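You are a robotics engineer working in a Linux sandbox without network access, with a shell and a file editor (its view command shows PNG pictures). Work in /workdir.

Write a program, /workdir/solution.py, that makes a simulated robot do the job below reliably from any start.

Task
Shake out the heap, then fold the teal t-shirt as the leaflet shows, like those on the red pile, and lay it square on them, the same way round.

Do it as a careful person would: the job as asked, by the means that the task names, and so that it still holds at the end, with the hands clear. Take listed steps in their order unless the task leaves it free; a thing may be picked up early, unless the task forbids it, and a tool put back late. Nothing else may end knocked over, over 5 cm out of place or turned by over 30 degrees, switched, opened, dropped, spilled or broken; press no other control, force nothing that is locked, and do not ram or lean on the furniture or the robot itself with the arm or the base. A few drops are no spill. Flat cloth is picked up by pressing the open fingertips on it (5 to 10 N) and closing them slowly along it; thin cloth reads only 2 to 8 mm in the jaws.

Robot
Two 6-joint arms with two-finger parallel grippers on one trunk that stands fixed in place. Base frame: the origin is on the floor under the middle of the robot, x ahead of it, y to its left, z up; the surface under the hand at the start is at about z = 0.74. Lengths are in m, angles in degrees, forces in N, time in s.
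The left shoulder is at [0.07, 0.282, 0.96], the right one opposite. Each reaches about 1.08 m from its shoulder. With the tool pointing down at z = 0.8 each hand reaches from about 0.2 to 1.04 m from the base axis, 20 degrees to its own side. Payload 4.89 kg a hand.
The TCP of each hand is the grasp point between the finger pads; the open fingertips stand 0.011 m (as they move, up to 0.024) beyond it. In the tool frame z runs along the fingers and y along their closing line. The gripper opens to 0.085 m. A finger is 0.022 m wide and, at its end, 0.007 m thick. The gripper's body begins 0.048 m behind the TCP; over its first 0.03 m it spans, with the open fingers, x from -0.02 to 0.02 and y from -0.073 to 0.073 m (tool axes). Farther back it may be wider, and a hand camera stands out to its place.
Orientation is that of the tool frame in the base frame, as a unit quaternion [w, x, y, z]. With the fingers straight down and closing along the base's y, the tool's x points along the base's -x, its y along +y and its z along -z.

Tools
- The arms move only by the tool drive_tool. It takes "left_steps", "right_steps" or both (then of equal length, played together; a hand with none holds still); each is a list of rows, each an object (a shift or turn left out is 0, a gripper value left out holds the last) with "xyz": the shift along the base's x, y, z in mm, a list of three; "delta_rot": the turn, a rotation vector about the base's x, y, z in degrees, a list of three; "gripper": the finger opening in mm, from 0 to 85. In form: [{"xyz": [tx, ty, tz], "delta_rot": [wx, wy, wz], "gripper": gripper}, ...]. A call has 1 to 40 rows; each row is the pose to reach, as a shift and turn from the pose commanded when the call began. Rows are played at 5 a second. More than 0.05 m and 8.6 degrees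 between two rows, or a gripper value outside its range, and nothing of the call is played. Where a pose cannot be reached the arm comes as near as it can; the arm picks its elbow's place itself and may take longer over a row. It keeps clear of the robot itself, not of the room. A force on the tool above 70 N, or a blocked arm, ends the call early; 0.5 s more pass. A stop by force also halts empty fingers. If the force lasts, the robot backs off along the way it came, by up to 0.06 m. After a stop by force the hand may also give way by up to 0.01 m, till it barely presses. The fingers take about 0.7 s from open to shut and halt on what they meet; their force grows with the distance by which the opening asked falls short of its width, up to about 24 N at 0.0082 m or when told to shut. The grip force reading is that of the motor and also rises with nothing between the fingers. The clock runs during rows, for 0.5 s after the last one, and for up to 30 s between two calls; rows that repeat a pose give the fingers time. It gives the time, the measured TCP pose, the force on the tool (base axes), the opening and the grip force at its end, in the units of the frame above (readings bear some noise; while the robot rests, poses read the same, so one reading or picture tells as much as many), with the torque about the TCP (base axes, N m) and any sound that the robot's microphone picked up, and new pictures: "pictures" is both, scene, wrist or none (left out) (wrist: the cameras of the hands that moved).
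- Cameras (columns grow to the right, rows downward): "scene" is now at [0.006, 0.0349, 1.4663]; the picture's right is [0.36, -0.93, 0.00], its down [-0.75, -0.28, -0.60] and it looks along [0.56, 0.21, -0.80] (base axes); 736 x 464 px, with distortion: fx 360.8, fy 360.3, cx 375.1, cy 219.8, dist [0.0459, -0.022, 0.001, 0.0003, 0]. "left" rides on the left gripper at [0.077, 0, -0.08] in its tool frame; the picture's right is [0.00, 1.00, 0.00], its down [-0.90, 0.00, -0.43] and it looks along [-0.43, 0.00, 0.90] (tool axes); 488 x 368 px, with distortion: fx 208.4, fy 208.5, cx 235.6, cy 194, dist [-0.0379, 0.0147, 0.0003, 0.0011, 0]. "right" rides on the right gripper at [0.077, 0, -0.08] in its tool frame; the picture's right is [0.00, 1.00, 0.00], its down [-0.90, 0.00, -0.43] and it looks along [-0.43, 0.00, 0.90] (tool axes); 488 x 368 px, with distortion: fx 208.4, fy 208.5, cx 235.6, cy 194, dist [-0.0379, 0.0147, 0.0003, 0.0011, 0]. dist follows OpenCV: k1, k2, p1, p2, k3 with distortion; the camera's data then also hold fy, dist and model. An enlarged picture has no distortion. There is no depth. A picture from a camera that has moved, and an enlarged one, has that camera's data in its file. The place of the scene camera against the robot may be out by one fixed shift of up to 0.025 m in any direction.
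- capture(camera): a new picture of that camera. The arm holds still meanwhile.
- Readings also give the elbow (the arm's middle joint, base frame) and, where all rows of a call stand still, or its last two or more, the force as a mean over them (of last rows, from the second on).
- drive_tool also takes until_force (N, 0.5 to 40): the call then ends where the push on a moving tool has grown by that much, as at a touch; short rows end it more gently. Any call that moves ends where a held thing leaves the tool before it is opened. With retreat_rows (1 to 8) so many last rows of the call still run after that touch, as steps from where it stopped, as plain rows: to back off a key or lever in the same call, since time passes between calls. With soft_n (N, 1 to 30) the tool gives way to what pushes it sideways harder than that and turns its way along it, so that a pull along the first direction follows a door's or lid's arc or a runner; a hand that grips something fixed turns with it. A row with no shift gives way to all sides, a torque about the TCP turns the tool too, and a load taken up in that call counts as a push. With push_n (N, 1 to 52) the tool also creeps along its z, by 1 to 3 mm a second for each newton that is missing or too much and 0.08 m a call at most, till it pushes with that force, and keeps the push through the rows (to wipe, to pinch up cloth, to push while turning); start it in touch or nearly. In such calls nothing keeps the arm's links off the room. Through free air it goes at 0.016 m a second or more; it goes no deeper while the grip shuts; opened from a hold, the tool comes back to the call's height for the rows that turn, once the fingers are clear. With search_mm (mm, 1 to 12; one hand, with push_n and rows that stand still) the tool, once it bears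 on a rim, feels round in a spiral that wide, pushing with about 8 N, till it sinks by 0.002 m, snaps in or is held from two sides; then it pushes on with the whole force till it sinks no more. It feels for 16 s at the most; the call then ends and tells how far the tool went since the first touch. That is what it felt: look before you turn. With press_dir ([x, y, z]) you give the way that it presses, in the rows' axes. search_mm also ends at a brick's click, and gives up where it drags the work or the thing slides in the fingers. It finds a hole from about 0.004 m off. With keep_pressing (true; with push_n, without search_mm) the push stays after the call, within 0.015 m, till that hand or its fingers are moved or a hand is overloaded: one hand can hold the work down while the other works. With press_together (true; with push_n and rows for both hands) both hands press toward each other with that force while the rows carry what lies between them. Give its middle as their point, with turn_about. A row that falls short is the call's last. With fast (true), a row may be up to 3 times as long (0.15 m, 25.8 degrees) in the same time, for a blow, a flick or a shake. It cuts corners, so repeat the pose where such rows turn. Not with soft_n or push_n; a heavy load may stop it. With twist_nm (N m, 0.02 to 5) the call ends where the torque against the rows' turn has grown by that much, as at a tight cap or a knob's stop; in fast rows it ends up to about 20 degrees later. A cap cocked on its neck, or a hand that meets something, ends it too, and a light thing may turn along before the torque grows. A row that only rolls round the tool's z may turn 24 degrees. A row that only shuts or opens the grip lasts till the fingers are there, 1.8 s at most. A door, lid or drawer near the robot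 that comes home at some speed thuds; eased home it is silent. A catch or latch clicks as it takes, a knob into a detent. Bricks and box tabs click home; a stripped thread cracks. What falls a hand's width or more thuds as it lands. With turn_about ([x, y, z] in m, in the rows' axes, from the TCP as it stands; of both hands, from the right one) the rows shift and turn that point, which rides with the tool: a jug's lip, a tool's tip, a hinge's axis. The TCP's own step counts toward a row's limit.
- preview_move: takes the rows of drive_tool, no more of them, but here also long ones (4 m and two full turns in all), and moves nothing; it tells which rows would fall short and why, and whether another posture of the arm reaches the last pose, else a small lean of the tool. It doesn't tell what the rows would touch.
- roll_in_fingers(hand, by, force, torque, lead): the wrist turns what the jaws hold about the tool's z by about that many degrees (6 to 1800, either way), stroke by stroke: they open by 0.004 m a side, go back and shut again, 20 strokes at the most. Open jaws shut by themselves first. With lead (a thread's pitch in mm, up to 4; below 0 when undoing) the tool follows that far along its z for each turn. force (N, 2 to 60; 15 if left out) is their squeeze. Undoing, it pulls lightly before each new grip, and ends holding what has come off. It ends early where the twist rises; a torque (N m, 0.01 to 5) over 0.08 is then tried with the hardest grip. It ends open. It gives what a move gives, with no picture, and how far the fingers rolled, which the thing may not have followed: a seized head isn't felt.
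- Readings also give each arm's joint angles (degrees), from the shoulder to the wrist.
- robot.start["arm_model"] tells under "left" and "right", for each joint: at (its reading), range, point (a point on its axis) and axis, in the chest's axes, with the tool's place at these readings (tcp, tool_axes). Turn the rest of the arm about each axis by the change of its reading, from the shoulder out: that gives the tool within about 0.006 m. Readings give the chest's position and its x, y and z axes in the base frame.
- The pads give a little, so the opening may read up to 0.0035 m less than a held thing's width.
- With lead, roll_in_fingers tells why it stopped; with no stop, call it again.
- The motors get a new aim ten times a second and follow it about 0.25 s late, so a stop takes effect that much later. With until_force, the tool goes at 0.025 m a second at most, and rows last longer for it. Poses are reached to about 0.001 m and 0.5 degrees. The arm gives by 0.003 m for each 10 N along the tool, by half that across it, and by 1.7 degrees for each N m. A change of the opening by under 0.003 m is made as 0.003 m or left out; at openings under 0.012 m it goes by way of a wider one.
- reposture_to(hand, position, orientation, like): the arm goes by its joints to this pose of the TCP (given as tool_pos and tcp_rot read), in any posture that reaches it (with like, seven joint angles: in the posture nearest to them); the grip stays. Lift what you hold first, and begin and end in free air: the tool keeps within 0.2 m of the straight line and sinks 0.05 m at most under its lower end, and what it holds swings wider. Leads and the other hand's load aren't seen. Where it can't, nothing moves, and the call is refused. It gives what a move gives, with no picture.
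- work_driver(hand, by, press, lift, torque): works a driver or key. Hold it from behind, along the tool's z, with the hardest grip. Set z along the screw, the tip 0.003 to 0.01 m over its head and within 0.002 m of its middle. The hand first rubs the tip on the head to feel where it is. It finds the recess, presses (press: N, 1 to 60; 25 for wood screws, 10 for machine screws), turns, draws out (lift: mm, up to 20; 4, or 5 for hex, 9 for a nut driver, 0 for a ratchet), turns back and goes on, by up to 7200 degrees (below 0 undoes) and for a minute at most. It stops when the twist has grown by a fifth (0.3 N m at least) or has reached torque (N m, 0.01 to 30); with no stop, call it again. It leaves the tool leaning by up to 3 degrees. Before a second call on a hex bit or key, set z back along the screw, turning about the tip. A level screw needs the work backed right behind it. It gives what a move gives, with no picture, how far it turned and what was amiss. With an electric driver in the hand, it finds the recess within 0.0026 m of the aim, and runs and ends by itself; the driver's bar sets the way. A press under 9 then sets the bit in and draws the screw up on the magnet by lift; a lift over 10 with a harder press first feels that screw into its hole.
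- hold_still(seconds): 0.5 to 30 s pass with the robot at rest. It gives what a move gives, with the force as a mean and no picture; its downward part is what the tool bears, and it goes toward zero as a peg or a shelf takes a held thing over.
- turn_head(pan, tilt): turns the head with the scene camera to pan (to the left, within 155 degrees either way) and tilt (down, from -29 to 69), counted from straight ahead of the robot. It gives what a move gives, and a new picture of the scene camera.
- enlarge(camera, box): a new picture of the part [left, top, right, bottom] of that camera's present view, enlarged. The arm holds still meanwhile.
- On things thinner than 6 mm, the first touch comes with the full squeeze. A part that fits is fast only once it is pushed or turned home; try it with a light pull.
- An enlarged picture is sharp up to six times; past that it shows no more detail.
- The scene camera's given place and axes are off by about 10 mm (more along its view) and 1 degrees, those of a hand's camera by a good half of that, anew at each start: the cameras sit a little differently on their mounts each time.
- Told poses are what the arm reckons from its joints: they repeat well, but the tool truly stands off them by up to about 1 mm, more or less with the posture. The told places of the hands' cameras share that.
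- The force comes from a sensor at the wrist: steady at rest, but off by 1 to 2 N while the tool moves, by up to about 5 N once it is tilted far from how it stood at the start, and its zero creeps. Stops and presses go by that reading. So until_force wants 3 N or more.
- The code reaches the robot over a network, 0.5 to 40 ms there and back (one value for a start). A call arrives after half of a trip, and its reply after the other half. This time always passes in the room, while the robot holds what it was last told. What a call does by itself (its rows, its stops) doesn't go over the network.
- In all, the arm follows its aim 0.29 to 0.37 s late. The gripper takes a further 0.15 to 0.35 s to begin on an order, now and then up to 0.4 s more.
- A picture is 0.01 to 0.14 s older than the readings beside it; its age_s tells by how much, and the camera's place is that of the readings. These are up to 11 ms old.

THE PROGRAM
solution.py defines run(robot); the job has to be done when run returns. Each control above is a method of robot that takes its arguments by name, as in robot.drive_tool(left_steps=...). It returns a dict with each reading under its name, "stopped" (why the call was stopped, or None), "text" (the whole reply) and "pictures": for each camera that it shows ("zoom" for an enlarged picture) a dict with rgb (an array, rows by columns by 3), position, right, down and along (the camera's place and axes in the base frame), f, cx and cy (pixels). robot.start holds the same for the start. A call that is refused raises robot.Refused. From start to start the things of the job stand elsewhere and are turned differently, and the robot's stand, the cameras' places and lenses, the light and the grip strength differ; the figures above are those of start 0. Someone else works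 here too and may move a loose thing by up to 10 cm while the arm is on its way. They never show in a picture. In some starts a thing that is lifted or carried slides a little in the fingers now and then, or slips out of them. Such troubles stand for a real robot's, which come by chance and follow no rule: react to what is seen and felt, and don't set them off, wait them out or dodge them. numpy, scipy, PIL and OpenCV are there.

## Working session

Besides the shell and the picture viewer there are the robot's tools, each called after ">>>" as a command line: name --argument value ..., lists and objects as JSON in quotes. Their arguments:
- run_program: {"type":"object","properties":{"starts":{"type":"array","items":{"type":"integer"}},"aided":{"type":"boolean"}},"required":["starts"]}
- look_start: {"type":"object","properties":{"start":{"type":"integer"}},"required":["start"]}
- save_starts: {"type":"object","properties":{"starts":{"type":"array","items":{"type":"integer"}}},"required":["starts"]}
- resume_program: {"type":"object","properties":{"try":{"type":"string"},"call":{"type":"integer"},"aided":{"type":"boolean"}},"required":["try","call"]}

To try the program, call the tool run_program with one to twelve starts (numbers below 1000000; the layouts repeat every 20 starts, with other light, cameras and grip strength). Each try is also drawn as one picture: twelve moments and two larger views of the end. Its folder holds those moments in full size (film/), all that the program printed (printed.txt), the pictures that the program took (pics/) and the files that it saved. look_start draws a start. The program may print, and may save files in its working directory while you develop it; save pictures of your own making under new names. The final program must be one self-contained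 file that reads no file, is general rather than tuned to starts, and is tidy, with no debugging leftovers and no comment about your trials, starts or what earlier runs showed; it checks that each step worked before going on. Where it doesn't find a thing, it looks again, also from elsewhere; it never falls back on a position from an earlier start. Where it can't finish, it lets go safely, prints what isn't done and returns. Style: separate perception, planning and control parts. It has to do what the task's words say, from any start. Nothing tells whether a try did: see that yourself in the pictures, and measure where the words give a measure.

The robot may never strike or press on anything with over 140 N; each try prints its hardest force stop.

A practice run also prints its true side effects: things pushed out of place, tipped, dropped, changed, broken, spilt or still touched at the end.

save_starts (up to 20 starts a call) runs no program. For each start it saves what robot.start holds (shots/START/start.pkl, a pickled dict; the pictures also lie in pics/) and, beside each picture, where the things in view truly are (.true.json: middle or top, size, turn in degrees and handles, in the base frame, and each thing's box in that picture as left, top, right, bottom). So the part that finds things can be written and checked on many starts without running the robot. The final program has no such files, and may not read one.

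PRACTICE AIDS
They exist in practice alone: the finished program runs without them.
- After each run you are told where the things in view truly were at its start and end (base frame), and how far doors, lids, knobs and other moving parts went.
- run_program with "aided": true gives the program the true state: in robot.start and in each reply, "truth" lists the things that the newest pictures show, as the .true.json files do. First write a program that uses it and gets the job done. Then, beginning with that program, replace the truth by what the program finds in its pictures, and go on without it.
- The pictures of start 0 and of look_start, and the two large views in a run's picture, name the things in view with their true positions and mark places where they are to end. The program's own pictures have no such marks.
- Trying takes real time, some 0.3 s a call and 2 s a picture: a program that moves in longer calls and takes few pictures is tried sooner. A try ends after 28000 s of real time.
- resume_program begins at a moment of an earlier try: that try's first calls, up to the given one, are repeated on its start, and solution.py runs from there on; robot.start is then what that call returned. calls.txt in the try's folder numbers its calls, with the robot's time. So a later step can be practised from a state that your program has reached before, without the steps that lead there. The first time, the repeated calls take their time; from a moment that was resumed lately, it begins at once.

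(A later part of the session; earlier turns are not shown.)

```bash
cd /workdir; ls; ls src dev; wc -l src/*.py; md5sum solution.py final_023.py; ls runs | tail -15
```

```text
__pycache__
dev
final_023.py
pics
runs
shots
solution.py
src
src_009
src_012
src_015
src_017
src_019
src_020
src_021
src_023
src_old
start0
v
dev:
all.py
build.sh
c1.py
c2.py
dry.py
dry2.py
e1.py
e2.py
e3.py
e4.py
e5.py
ed.py
exp1.py
exp_base.py
flow.py
hook.py
ik.py
last_dev_solution.py
lib.py
montage.py
p1.py
pin.py
rep.py
s3.py
sheet.py
stereo.py
t1.py
t10.py
t11.py
t12.py
t13.py
t14.py
t15.py
t16.py
t2.py
t3.py
t4.py
t5.py
t6.py
t7.py
t8.py
t9.py
var.py
vis.py
wrap.py
x1.py
x2.py
x3.py
x_base.py
xb.sh

src:
a_head.py
b_camera.py
c_perceive.py
d_plan.py
e_control.py
f_job.py
  109 src/a_head.py
  105 src/b_camera.py
  419 src/c_perceive.py
  503 src/d_plan.py
  165 src/e_control.py
  454 src/f_job.py
 1755 total
e57a9d27334ae8fa43ebd9192b9546c7  solution.py
f380cd4163cd2f6f5356e5179a7aded5  final_023.py
025_start1001
026_start1001
027_start1001
028_start181
028_start183
028_start185
028_start186
028_start188
028_start190
028_start192
028_start193
028_start194
028_start196
028_start197
028_start199
```

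```bash
cd /workdir; cat src/a_*.py src/b_*.py
```

```text
"""Shake out a teal t-shirt, fold it as the leaflet shows and lay it on the red pile."""
import contextlib
import itertools
import math
from dataclasses import dataclass, replace
from functools import cached_property

import cv2
import numpy as np
from scipy import ndimage, optimize, spatial
from scipy.spatial.transform import Rotation

HANDS = ("left", "right")
TABLE_Z = 0.74
TIP = 0.024  # from the TCP to the ends of nearly shut fingers
UP = np.array([0.0, 0.0, 1.0])


class Trouble(Exception):
    """The job cannot go on; the text says why."""


class Spoiled(Trouble):
    """A step went wrong in a way that starting afresh can mend."""


# ---------------------------------------------------------------- geometry

def unit(v):
    v = np.asarray(v, float)
    return v / np.linalg.norm(v)


def azimuth(v):
    return math.degrees(math.atan2(v[1], v[0]))


def heading(angle):
    return np.array([math.cos(math.radians(angle)), math.sin(math.radians(angle))])


def left_of(v):
    return np.array([-v[1], v[0]])


def wrap(angle, centre=0.0, period=360.0):
    return (angle - centre + period / 2) % period - period / 2 + centre


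def at_height(xy, z):
    return np.array([xy[0], xy[1], z], float)


def middle_of(points):
    return (points.min(0) + points.max(0)) / 2


def outside(outline, xy):
    """How far a point lies outside an outline; below zero within it."""
    if len(outline) < 3:
        return math.inf
    return -cv2.pointPolygonTest(outline.astype(np.float32), (float(xy[0]), float(xy[1])), True)


def attitude(yaw=0.0, lean=0.0, toward=0.0):
    """Fingers down, turned by yaw, then the wrist leant by `lean` toward an azimuth."""
    tilt = Rotation.from_rotvec(math.radians(lean) * at_height(left_of(heading(toward)), 0))
    return tilt * Rotation.from_euler("z", yaw, degrees=True) * Rotation.from_quat([0, 1, 0, 0])


@dataclass(frozen=True)
class Frame:
    """A place and a heading on the table; u runs along the heading and v to its left."""
    origin: np.ndarray
    angle: float

    def turn(self, uv):
        u = heading(self.angle)
        return np.asarray(uv, float) @ np.array([u, left_of(u)])

    def turn_back(self, xy):
        u = heading(self.angle)
        return np.asarray(xy, float) @ np.array([u, left_of(u)]).T

    def world(self, uv):
        return self.origin + self.turn(uv)

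    def local(self, xy):
        return self.turn_back(np.asarray(xy, float)[..., :2] - self.origin)


def mean_frame(frames):
    return Frame(np.mean([f.origin for f in frames], 0), azimuth(sum(heading(f.angle) for f in frames)))


@dataclass(frozen=True)
class Pose:
    """Where the fingertips are and how the tool stands; `grip` is an opening in mm or None."""
    tip: np.ndarray
    rot: Rotation
    grip: float = None

    @property
    def tcp(self):
        return self.tip - self.rot.apply([0, 0, TIP])

    def moved(self, shift, grip=None):
        return Pose(self.tip + np.asarray(shift, float), self.rot, grip)


# ---------------------------------------------------------------- perception: cameras

class View:
    """One picture with its camera, set right by a mount error (shift and rotation vector)."""

    def __init__(self, picture, error=np.zeros(6)):
        self.picture = picture
        self.rgb = picture["rgb"]
        self.position = np.asarray(picture["position"], float) + error[:3]
        axes = np.array([picture[key] for key in ("right", "down", "along")], float)
        self.axes = Rotation.from_rotvec(error[3:]).apply(axes)
        self.focal = np.array([picture["f"], picture.get("fy", picture["f"])], float)
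        self.centre = np.array([picture["cx"], picture["cy"]], float)
        self.dist = np.asarray(picture.get("dist", np.zeros(5)), float)

    def project(self, points):
        d = (np.asarray(points, float) - self.position) @ self.axes.T
        depth = np.maximum(d[..., 2], 1e-3)
        x, y = np.clip(d[..., 0] / depth, -1.6, 1.6), np.clip(d[..., 1] / depth, -1.6, 1.6)
        k1, k2, p1, p2, k3 = self.dist
        r2 = x * x + y * y
        gain = 1 + r2 * (k1 + r2 * (k2 + r2 * k3))
        bent = np.stack([x * gain + 2 * p1 * x * y + p2 * (r2 + 2 * x * x),
                         y * gain + p1 * (r2 + 2 * y * y) + 2 * p2 * x * y], -1)
        return self.centre + self.focal * bent

    def rays(self, pixels):
        flat = ((np.asarray(pixels, float) - self.centre) / self.focal).reshape(-1, 1, 2)
        flat = cv2.undistortPoints(flat, np.eye(3), self.dist)[:, 0]
        return np.c_[flat, np.ones(len(flat))] @ self.axes

    def on_plane(self, pixels, z):
        rays = self.rays(pixels)
        return (self.position + rays * ((z - self.position[2]) / rays[:, 2:]))[:, :2]

    def sample(self, image, grid, height):
        """What an image of this view holds at a grid of points at a height over the table."""
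        pixels = self.project(np.dstack([grid, np.full(grid.shape[:2], TABLE_Z + height)])).astype(np.float32)
        return cv2.remap(image.astype(np.float32), pixels[..., 0], pixels[..., 1], cv2.INTER_LINEAR,
                         borderMode=cv2.BORDER_REPLICATE)

    def box_around(self, points):
        pixels = self.project(points)
        size = np.array(self.rgb.shape[1::-1]) - 1
        low = np.clip(pixels.min(0), 0, size - 24)
        high = np.clip(pixels.max(0), low + 24, size)
        return [int(v) for v in (*low, *high)]


def fingertip_corners(pose):
    """The corners of the end of two shut fingers."""
    return pose.tip + pose.rot.apply([[x, y, z] for x in (-0.011, 0.011)
                                      for y in (-0.0065, 0.0065) for z in (-0.008, 0)])


def tip_marks(pixels, along):
    """How far an outline reaches along a direction, and its middle across it."""
    across = pixels @ left_of(along)
    return np.array([(pixels @ along).max(), (across.min() + across.max()) / 2])


def find_fingertip(view, pose):
    """The direction of the shut black fingers in a picture and their tip's marks, or None."""
    tip, back = view.project([pose.tip, pose.tip - pose.rot.apply([0, 0, 0.01])])
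    along, per_cm = unit(tip - back), np.linalg.norm(tip - back)
    rgb = cv2.GaussianBlur(view.rgb, (0, 0), 1.0).astype(float)
    bright, chroma = rgb.max(2), np.ptp(rgb, axis=2)
    dark = (bright < 0.58 * np.percentile(bright, 70)) & (chroma < 0.32 * bright + 6)
    dark = ndimage.binary_opening(ndimage.binary_closing(dark, iterations=2), iterations=2)
    labels, count = ndimage.label(dark)
    if not count:
        return None
    pixels = np.argwhere(labels == 1 + np.argmax(np.bincount(labels.ravel())[1:]))[:, ::-1].astype(float)
    pixels = pixels[np.linalg.norm(pixels - tip, axis=1) < 7 * per_cm]
    if len(pixels) < per_cm ** 2:
        return None
    depth = (pixels @ along).max() - pixels @ along
    end = pixels[depth < np.ptp(view.project(fingertip_corners(pose)) @ along)]
    width = np.ptp(end @ left_of(along))
    expected = np.ptp(view.project(fingertip_corners(pose)) @ left_of(along))
    return (along, tip_marks(end, along)) if 0.7 < width / expected < 1.35 else None


def fit_mount_error(sightings):
    """The camera error that explains (picture, pose, direction, marks) of fingertips."""
    def misses(error, chosen):
        out = []
        for picture, pose, along, marks in chosen:
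            view = View(picture, error)
            per_mm = view.focal[0] * 0.001 / np.linalg.norm(pose.tip - view.position)
            out.append((tip_marks(view.project(fingertip_corners(pose)), along) - marks) / per_mm)
        return np.ravel(out)

    def solve(chosen):
        return optimize.least_squares(
            lambda error: np.r_[error[:3] / 0.02, error[3:] / math.radians(1.0), misses(error, chosen)],
            np.zeros(6), x_scale=0.01)

    best = solve(sightings)
    while len(sightings) > 3 and np.abs(misses(best.x, sightings)).max() > 1.5:
        subsets = [sightings[:k] + sightings[k + 1:] for k in range(len(sightings))]
        best, sightings = min(((solve(subset), subset) for subset in subsets), key=lambda found: found[0].cost)
    return best.x
```

```bash
cd /workdir; cat src/c_*.py
```

```text
# ---------------------------------------------------------------- perception: things on the table

# The t-shirt's pattern: u from the hem to the collar, v to the left.
HALF_PATTERN = {"hem": (0.0, 0.166), "armpit": (0.259, 0.166), "cuff": (0.247, 0.207),
                "tip": (0.335, 0.26), "shoulder": (0.41, 0.135), "neck": (0.448, 0.055),
                "nape": (0.433, 0.025)}
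FOLD_V = 0.089  # half the width of the folded shirt
PACKET_SIZE = (0.218, 0.183)  # the length and width of a folded shirt on the pile
MOST_OFF, MOST_OUT = 0.016, 0.009  # just within what the leaflet allows for the edges and for sticking out
FLAT_TOP, PACKET_TOP, PILE_HEIGHT = 0.003, 0.02, 0.042  # heights over the table
LEAFLET_DEPTH, LEAFLET_HEIGHT = 0.14, 0.265  # from its front foot to its ridge
# The wall behind the table and the shelf on it, with a margin: (before the table's far edge, height).
WALL_PROFILE = [(0.04, TABLE_Z), (0.04, 1.39), (0.23, 1.47), (0.23, 1.9)]


def pattern(folded=()):
    """The outline's corners by (name, side), with the sides in `folded` (+1 left, -1 right) turned in."""
    def half(side):
        points = dict(HALF_PATTERN)
        if side in folded:
            points = {"hem": (0.0, FOLD_V), "armpit": (0.259, FOLD_V), "shoulder": (0.43, FOLD_V),
                      "neck": points["neck"], "nape": points["nape"]}
        return [((name, side), np.array([u, side * v])) for name, (u, v) in points.items()]

    return dict(half(-1) + half(1)[::-1])


def resample(polygon, step=0.003):
    ring = np.vstack([polygon, polygon[:1]])
    run = np.r_[0, np.cumsum(np.linalg.norm(np.diff(ring, axis=0), axis=1))]
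    at = np.arange(0, run[-1], step)
    return np.c_[np.interp(at, run, ring[:, 0]), np.interp(at, run, ring[:, 1])]


def area_of(polygon):
    return cv2.contourArea(np.asarray(polygon, np.float32))


def smooth_rgb(view):
    return [channel.astype(float) for channel in cv2.split(cv2.GaussianBlur(view.rgb, (0, 0), 0.8))]


def teal_mask(view):
    r, g, b = smooth_rgb(view)
    bluish = (g > 1.12 * r + 3) & (b > 0.95 * r) & (b < 1.25 * g)
    if not bluish.any():
        return bluish
    return bluish & (b < 1.13 * np.percentile(b[bluish] / g[bluish], 40) * g + 2)


def red_mask(view):
    r, g, b = smooth_rgb(view)
    return (r > 1.6 * g + 4) & (b > 0.62 * g) & (r > 1.5 * b)


def blobs(view, mask, z, least_area):
    """The outlines of a mask's patches on the level plane z, largest first."""
    mask = ndimage.binary_opening(mask, iterations=1)
    contours = cv2.findContours(mask.astype(np.uint8), cv2.RETR_EXTERNAL, cv2.CHAIN_APPROX_NONE)[0]
    outlines = [view.on_plane(c[:, 0], z) for c in contours
                if len(c) > 20 and (view.rays(c[:, 0])[:, 2] < -0.15).all()]
    outlines = sorted((o for o in outlines if area_of(o) > least_area), key=area_of, reverse=True)
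    return [resample(o) for o in outlines]


def print_share(view):
    """The share of the largest teal patch in a picture that is white print."""
    labels, count = ndimage.label(ndimage.binary_opening(teal_mask(view)))
    if not count:
        return 0.0
    patch = ndimage.binary_fill_holes(labels == 1 + np.argmax(np.bincount(labels.ravel())[1:]))
    inside = ndimage.binary_erosion(patch, iterations=6)
    if not inside.any():
        return 0.0
    r, g, b = smooth_rgb(view)
    dimmest = np.minimum(np.minimum(r, g), b)
    white = inside & (dimmest > 1.8 * np.median(dimmest[inside]) + 12) & (dimmest > 0.62 * np.maximum(r, g))
    return white.sum() / inside.sum()


class TopView:
    """A picture redrawn on a grid over the plane of the table."""
    step = 0.004
    xs, ys = np.arange(0.08, 1.2, step), np.arange(-1.0, 0.9, step)

    def __init__(self, view):
        self.grid = np.stack(np.meshgrid(self.xs, self.ys, indexing="ij"), -1)
        top = view.sample(cv2.GaussianBlur(view.rgb, (0, 0), 0.7), self.grid, 0.0) + 4
        r, g, b = np.moveaxis(top, 2, 0)
        self.colour = np.dstack([np.log(top.mean(2)), 3 * np.log(r / b), 5 * np.log(r / g)])
        self.cloth = ndimage.binary_dilation((g > 1.05 * r) & (g > 0.9 * b) | (r > 1.6 * g), iterations=5)

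    def edge(self, axis, along, search):
        """The first long straight step in colour on a search along x (axis 0) or y (axis 1)."""
        values, others = (self.xs, self.ys) if axis == 0 else (self.ys, self.xs)
        change = np.linalg.norm(np.roll(self.colour, 2, axis) - np.roll(self.colour, -2, axis), axis=2)
        change = np.ma.masked_array(change, self.cloth).swapaxes(0, axis)
        profile = np.ma.median(change[:, slice(*np.searchsorted(others, along))], axis=1).filled(0)
        order = np.arange(*np.searchsorted(values, sorted(search)))[::1 if search[0] < search[1] else -1]
        first = np.argmax(profile[order] > 0.5 * min(profile[order].max(), 0.7))
        return values[order[first + np.argmax(profile[order[first:first + 3]])]]


@dataclass
class Table:
    near: float
    far: float
    left: float
    width: float = 1.2

    def margin(self, xy):
        """How far points lie inside the table's edges."""
        x, y = np.asarray(xy, float)[..., 0], np.asarray(xy, float)[..., 1]
        return np.min([x - self.near, self.far - x, self.left - y, y - self.left + self.width], axis=0)


def find_table(view):
    top = TopView(view)
    near = top.edge(0, (-0.3, 0.3), (0.5, 0.1))
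    far = top.edge(0, (0.0, 0.35), (near + 0.45, 1.18))
    return Table(near, far, top.edge(1, (near + 0.1, far - 0.05), (0.3, 0.88)))


def find_leaflet(view, table):
    """The outline of the part of the table that the pale leaflet covers or hides."""
    top = TopView(view)
    x, y = top.grid[..., 0], top.grid[..., 1]
    searched = (table.margin(top.grid) > 0.02) & (x > table.near + 0.2) & (y > -0.6)
    wood = np.median(top.colour[searched & ~top.cloth, 1])
    pale = searched & (top.colour[..., 1] < wood - 0.5) & (top.colour[..., 2] > -0.4)
    labels, count = ndimage.label(ndimage.binary_opening(pale, iterations=2))
    sizes = np.bincount(labels[x > table.near + 0.45], minlength=count + 1)[1:]
    if not count or sizes.max() * top.step ** 2 < 0.01:
        return np.zeros((0, 2))
    points = top.grid[labels == 1 + np.argmax(sizes)]
    return resample(points[spatial.ConvexHull(points).vertices], 0.01)


@dataclass
class Scene:
    """The table, and the outlines of what stands on it besides the shirt."""
    table: Table
    leaflet: np.ndarray
    pile: np.ndarray

    @cached_property
    def leaflet_face(self):
        """Points on the leaflet's front, which leans back from its foot."""
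        if len(self.leaflet) < 3:
            return np.array([[self.table.far + 1, 0, 0]])
        left, right = (self.leaflet[np.argmin(self.leaflet @ [1, slant])] for slant in (-0.5, 0.5))
        slope = at_height(LEAFLET_DEPTH * left_of(unit(right - left)), LEAFLET_HEIGHT)
        return np.array([at_height(foot, TABLE_Z) + share * slope
                         for foot in np.linspace(left, right, 22) for share in np.linspace(0, 1, 12)])

    @cached_property
    def obstacles(self):
        """Points on what stands higher than the pile: the leaflet, the wall and its shelf."""
        profile = np.vstack([np.linspace(a, b, 16) for a, b in zip(WALL_PROFILE, WALL_PROFILE[1:])])
        wall = [(self.table.far - before, y, z) for before, z in profile for y in np.arange(-0.9, 0.9, 0.04)]
        return np.vstack([self.leaflet_face, wall])

    def left_of_things(self, pile_gap, leaflet_gap):
        """The y from which on the table is free by these gaps."""
        return max(self.pile[:, 1].max() + pile_gap, self.leaflet[:, 1].max(initial=-1.0) + leaflet_gap)


def find_pile(view, table):
    found = [o for o in blobs(view, red_mask(view), TABLE_Z + 0.02, 0.001) if table.margin(o.mean(0)) > 0.02]
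    return found[0] if found else None


def find_shirt(view, scene, z):
    """The outline of the largest teal patch on the table that is not printed on the leaflet, or None."""
    found = [o for o in blobs(view, teal_mask(view), z, 0.004)
             if scene.table.margin(o.mean(0)) > -0.02 and outside(scene.leaflet, o.mean(0)) > 0]
    return found[0] if found else None


@dataclass
class Fit:
    """The pattern laid over an outline: as a whole (frame) and corner by corner."""
    outline: np.ndarray
    frame: Frame
    corners: dict
    misfit: float  # the gap between outline and rigid pattern that 97 % of the body stays under
    tucked: list   # the sides, not yet folded in, whose sleeve does not lie spread out

    def half_width(self, side):
        """How far the body's edge lies from the middle line, below the sleeve."""
        u, v = self.frame.local(self.outline).T
        return np.median(side * v[(u > 0.05) & (u < 0.2) & (side * v > 0)])

    def ends(self):
        """Where along the shirt the middle of its hem and the points of its collar lie."""
        u, v = self.frame.local(self.outline).T
        return np.median(u[(u < 0.1) & (np.abs(v) < 0.04)]), u.max()


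def rigid_fit(source, target):
    a, b = source - source.mean(0), target - target.mean(0)
    angle = math.degrees(math.atan2((a[:, 0] * b[:, 1] - a[:, 1] * b[:, 0]).sum(), (a * b).sum()))
    return Frame(target.mean(0) - Frame(np.zeros(2), angle).world(source.mean(0)), angle)


def fit_pattern(outline, folded, angles):
    """Fits the pattern with these sides folded to an outline, trying each of the given headings."""
    shape = pattern(folded)
    corners = np.array(list(shape.values()))
    model = resample(corners)
    model_tree, outline_tree = spatial.cKDTree(model), spatial.cKDTree(outline)
    best = None
    for angle in angles:
        frame = Frame(outline.mean(0) - Frame(np.zeros(2), angle).world(model.mean(0)), angle)
        for _ in range(25):
            gap_out, to_model = model_tree.query(frame.local(outline))
            gap_in, to_outline = outline_tree.query(frame.world(model))
            gaps = np.r_[gap_out, gap_in]
            close = gaps < max(0.004, 3 * np.median(gaps))
            frame = rigid_fit(np.vstack([model[to_model], model])[close],
                              np.vstack([outline, outline[to_outline]])[close])
        score = np.minimum(gaps, 0.03).mean()
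        if best is None or score < best[0]:
            best = (score, frame, gaps)
    _, frame, gaps = best
    u, v = np.vstack([frame.local(outline), model]).T
    sleeves = (u > 0.2) & (np.abs(v) > 0.14) & ~np.isin(np.sign(v), folded)
    bent = bend_to_outline(frame.world(corners), outline)
    tucked = [side for side in (1, -1) if gaps[sleeves & (side * v > 0)].max(initial=0) > 0.03]
    return Fit(outline, frame, dict(zip(shape, bent)), np.percentile(gaps[~sleeves], 97), tucked)


def bend_to_outline(rigid, outline):
    """Lets a polygon's corners give way until its sides lie on the outline."""
    count = len(rigid)
    following = (np.arange(count) + 1) % count
    sides = np.kron(np.eye(count)[following] - np.eye(count), np.eye(2))
    corners, rows = rigid, np.arange(len(outline))
    for reach in (0.03, 0.02, 0.012, 0.008, 0.008):
        edges = corners[following] - corners
        share = np.clip(((outline[:, None] - corners) * edges).sum(2) / (edges ** 2).sum(1), 0, 1)
        gaps = np.linalg.norm(corners + share[..., None] * edges - outline[:, None], axis=2)
        k = gaps.argmin(1)
        normals = edges[k][:, ::-1] * [1, -1] / np.linalg.norm(edges[k], axis=1)[:, None]
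        weight = (gaps[rows, k] < reach)[:, None]
        data = np.zeros((len(outline), count, 2))
        data[rows, k] = normals * (1 - share[rows, k])[:, None]
        data[rows, following[k]] = normals * share[rows, k][:, None]
        matrix = np.vstack([data.reshape(len(outline), -1) * weight, 0.3 * sides, 0.02 * np.eye(2 * count)])
        wanted = np.r_[(normals * outline * weight).sum(1), 0.3 * sides @ rigid.ravel(), 0.02 * rigid.ravel()]
        corners = np.linalg.lstsq(matrix, wanted, rcond=None)[0].reshape(-1, 2)
    return corners


def find_hem(outline):
    """The frame of a hem that lies free, with both side seams square to it, or None."""
    polygon = cv2.approxPolyDP(outline.astype(np.float32), 0.014, True)[:, 0].astype(float)
    for start, end in zip(polygon, np.roll(polygon, -1, axis=0)):
        if not 0.2 < np.linalg.norm(end - start) < 0.37:
            continue
        middle = (start + end) / 2
        inward = left_of(end - start) * np.sign(left_of(end - start) @ (outline.mean(0) - middle))
        frame = Frame(middle, azimuth(inward))
        u, v = frame.local(outline).T
        along = (np.abs(u) < 0.03) & (np.abs(v) < 0.1)
        slope, offset = np.polyfit(v[along], u[along], 1)
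        frame = Frame(frame.world([offset, 0]), frame.angle - math.degrees(math.atan(slope)))
        u, v = frame.local(outline).T
        seams = [v[(u > 0.045) & (u < 0.14) & (side * v > 0)] for side in (1, -1)]
        if u.min() < -0.025 or min(map(len, seams)) < 20 or max(map(np.std, seams)) > 0.008:
            continue
        left, right = map(np.median, seams)
        if abs(left - right - 2 * HALF_PATTERN["hem"][1]) < 0.035:
            return Frame(frame.world([0, (left + right) / 2]), frame.angle)
    return None


def is_stitched(view, outline):
    """For each point of an outline, whether a faint line runs just inside it, as a hem's stitches do."""
    edge = ndimage.gaussian_filter1d(outline, 3, axis=0, mode="wrap")
    along = np.roll(edge, -3, axis=0) - np.roll(edge, 3, axis=0)
    inward = along[:, ::-1] * [-1, 1] / np.linalg.norm(along, axis=1)[:, None]
    inward *= np.sign(cv2.contourArea(edge.astype(np.float32), True))
    points = edge[:, None] + np.arange(0.004, 0.025, 0.001)[:, None] * inward[:, None]
    green = view.sample(view.rgb[..., 1], points, FLAT_TOP) + 1
    green = ndimage.gaussian_filter(green, (2.5, 0.7), mode=("wrap", "nearest"))
    contrast = (np.minimum(green[:, :-8], green[:, 8:]) / green[:, 4:-4] - 1).max(1)
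    return (contrast > 0.022) & (contrast < 0.1)


def find_hem_corner(view, outline):
    """A large square corner with stitches along one side, as a frame that heads along those, or None."""
    stitched = is_stitched(view, outline)
    bulge = np.linalg.norm(2 * outline - np.roll(outline, 20, axis=0) - np.roll(outline, -20, axis=0), axis=1)
    best = (0.3, None)
    for k in np.flatnonzero(bulge == ndimage.maximum_filter1d(bulge, 41, mode="wrap")):
        arms = [(k + way * np.arange(8, 48)) % len(outline) for way in (-1, 1)]
        sides = np.array([outline[arm[-1]] - outline[arm[0]] for arm in arms])
        lengths = np.linalg.norm(sides, axis=1)
        square = abs(sides[0] @ sides[1]) < 0.5 * lengths.prod()
        if lengths.min() < 0.1 or not square or outside(outline, outline[k] + 0.2 * sides.sum(0)) > 0:
            continue
        seen = [stitched[arm[:28]].mean() for arm in arms]
        if np.ptp(seen) > best[0]:
            best = (np.ptp(seen), Frame(outline[k], azimuth(sides[np.argmax(seen)])))
    return best[1]


@dataclass
class Box:
    """A folded shirt's rectangle; its frame lies in the middle and heads for the collar."""
    frame: Frame
    length: float
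    width: float

    def beyond(self, points):
        """How far the farthest of some points lies outside the rectangle."""
        return (np.abs(self.frame.local(points)) - [self.length / 2, self.width / 2]).max()

    def corners(self):
        return self.frame.world(np.array([[1, 1], [1, -1], [-1, -1], [-1, 1]]) * [self.length / 2, self.width / 2])


def fit_box(outline, angle):
    """The rectangle whose sides lie on an outline's, with a heading near the given one."""
    def sides_at(trial):
        frame = Frame(outline.mean(0), trial)
        uv = frame.local(outline)
        off, half = uv - middle_of(uv), np.ptp(uv, axis=0) / 2
        middle = np.abs(off) < 0.7 * half
        groups = [uv[middle[:, 1] & (off[:, 0] < 0), 0], uv[middle[:, 0] & (off[:, 1] < 0), 1],
                  uv[middle[:, 0] & (off[:, 1] > 0), 1]]
        if min(len(g) for g in groups) < 3:
            return math.inf, frame, (*uv.min(0), *uv.max(0)[::-1])
        rough = sum(np.abs(g - np.median(g)).sum() for g in groups) / sum(len(g) for g in groups)
        return rough, frame, (*(np.median(g) for g in groups), np.percentile(uv[:, 0], 98))

    _, frame, (back, right, left, front) = min((sides_at(angle + d) for d in np.arange(-25, 25.1, 0.5)),
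                                               key=lambda found: found[0])
    middle = frame.world([(back + front) / 2, (right + left) / 2])
    return Box(Frame(middle, frame.angle), front - back, left - right)


def collar_heading(outline):
    """Of a folded shirt's four sides, the collar's is the one that is scalloped."""
    angle = cv2.minAreaRect(outline.astype(np.float32))[2]

    def scallop(trial):
        uv = Frame(outline.mean(0), trial).local(outline)
        uv = uv - middle_of(uv)
        front = uv[uv[:, 0] > 0]
        return front[:, 0].max() - np.median(front[np.abs(front[:, 1]) < 0.025, 0]) + 0.2 * np.ptp(uv[:, 0])

    return wrap(max((angle + 90 * k for k in range(4)), key=scallop))


@dataclass
class Collar:
    """A folded shirt's collar in the pile's frame: v of its two points, u of their tips and of the nape."""
    left: float
    right: float
    front: float
    nape: float

    def is_open(self, least_span, most_aside):
        return self.left - self.right > least_span and abs(self.left + self.right) / 2 < most_aside


def find_collar(outlines, pile):
    across, found = np.arange(-0.1, 0.1, 0.002), []
    for outline in outlines:
        u, v = pile.frame.local(outline).T
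        edge = np.array([u[np.abs(v - at) < 0.002].max(initial=0.0) for at in across])
        merit = 1.5 * edge - ndimage.grey_opening(edge, size=17)
        points = [across[np.argmax(merit - (np.abs(side * across - 0.043) > 0.036))] for side in (1, -1)]
        found.append([*points, edge.max(), edge[np.abs(across) < 0.03].min()])
    return Collar(*np.mean(found, 0))


def crease_share(view, packet):
    """The share of a packet's top that lies in dark creases, short of where a flat hem ends."""
    uv = np.stack(np.meshgrid(np.arange(0.025, 0.16, 0.001) - packet.length / 2,
                              np.arange(0.02, packet.width - 0.02, 0.001) - packet.width / 2), -1)
    green = ndimage.gaussian_filter(view.sample(view.rgb[..., 1], packet.frame.world(uv), PACKET_TOP), 1.0)
    return np.mean(green < 0.75 * ndimage.grey_closing(green, size=15))


def hanging_depth(view, left, right):
    """How deep the shirt reaches below two points by which it hangs."""
    labels, count = ndimage.label(ndimage.binary_opening(teal_mask(view), iterations=2))
    if not count:
        return math.inf
    rays = view.rays(np.argwhere(labels == 1 + np.argmax(np.bincount(labels.ravel())[1:]))[::5, ::-1])
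    normal = np.cross(left - right, UP)
    points = view.position + rays * ((left - view.position) @ normal / (rays @ normal))[:, None]
    return left[2] - points[:, 2].min()


def flaws(view, outlines, pile):
    """What is amiss with the shirt on the pile, from its outlines in several views and the last of these."""
    boxes = [fit_box(outline, pile.frame.angle) for outline in outlines]
    corners = np.mean([box.corners() for box in boxes], 0)
    size = np.mean([(box.length, box.width) for box in boxes], 0)
    out = np.mean([box.beyond(outline) for box, outline in zip(boxes, outlines)])
    off = np.abs(pile.frame.turn_back(corners - pile.corners())).max()
    bare = sum(map(area_of, blobs(view, red_mask(view), TABLE_Z + PILE_HEIGHT, 0.0)))
    collar = find_collar(outlines, pile)
    checks = {
        "its print does not show": print_share(view) < 0.04,
        "it is off the pile's edges": off > MOST_OFF or bare > 0.001,
        "its size is not the pile's": np.abs(size - PACKET_SIZE).max() > MOST_OFF - 0.002,
        "a part sticks out": out > MOST_OUT,
        "its collar is not open in the middle": not collar.is_open(0.07, 0.012),
        "its collar is turned under": collar.front - collar.nape > 0.026,
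    }
    return [flaw for flaw, found in checks.items() if found]
```

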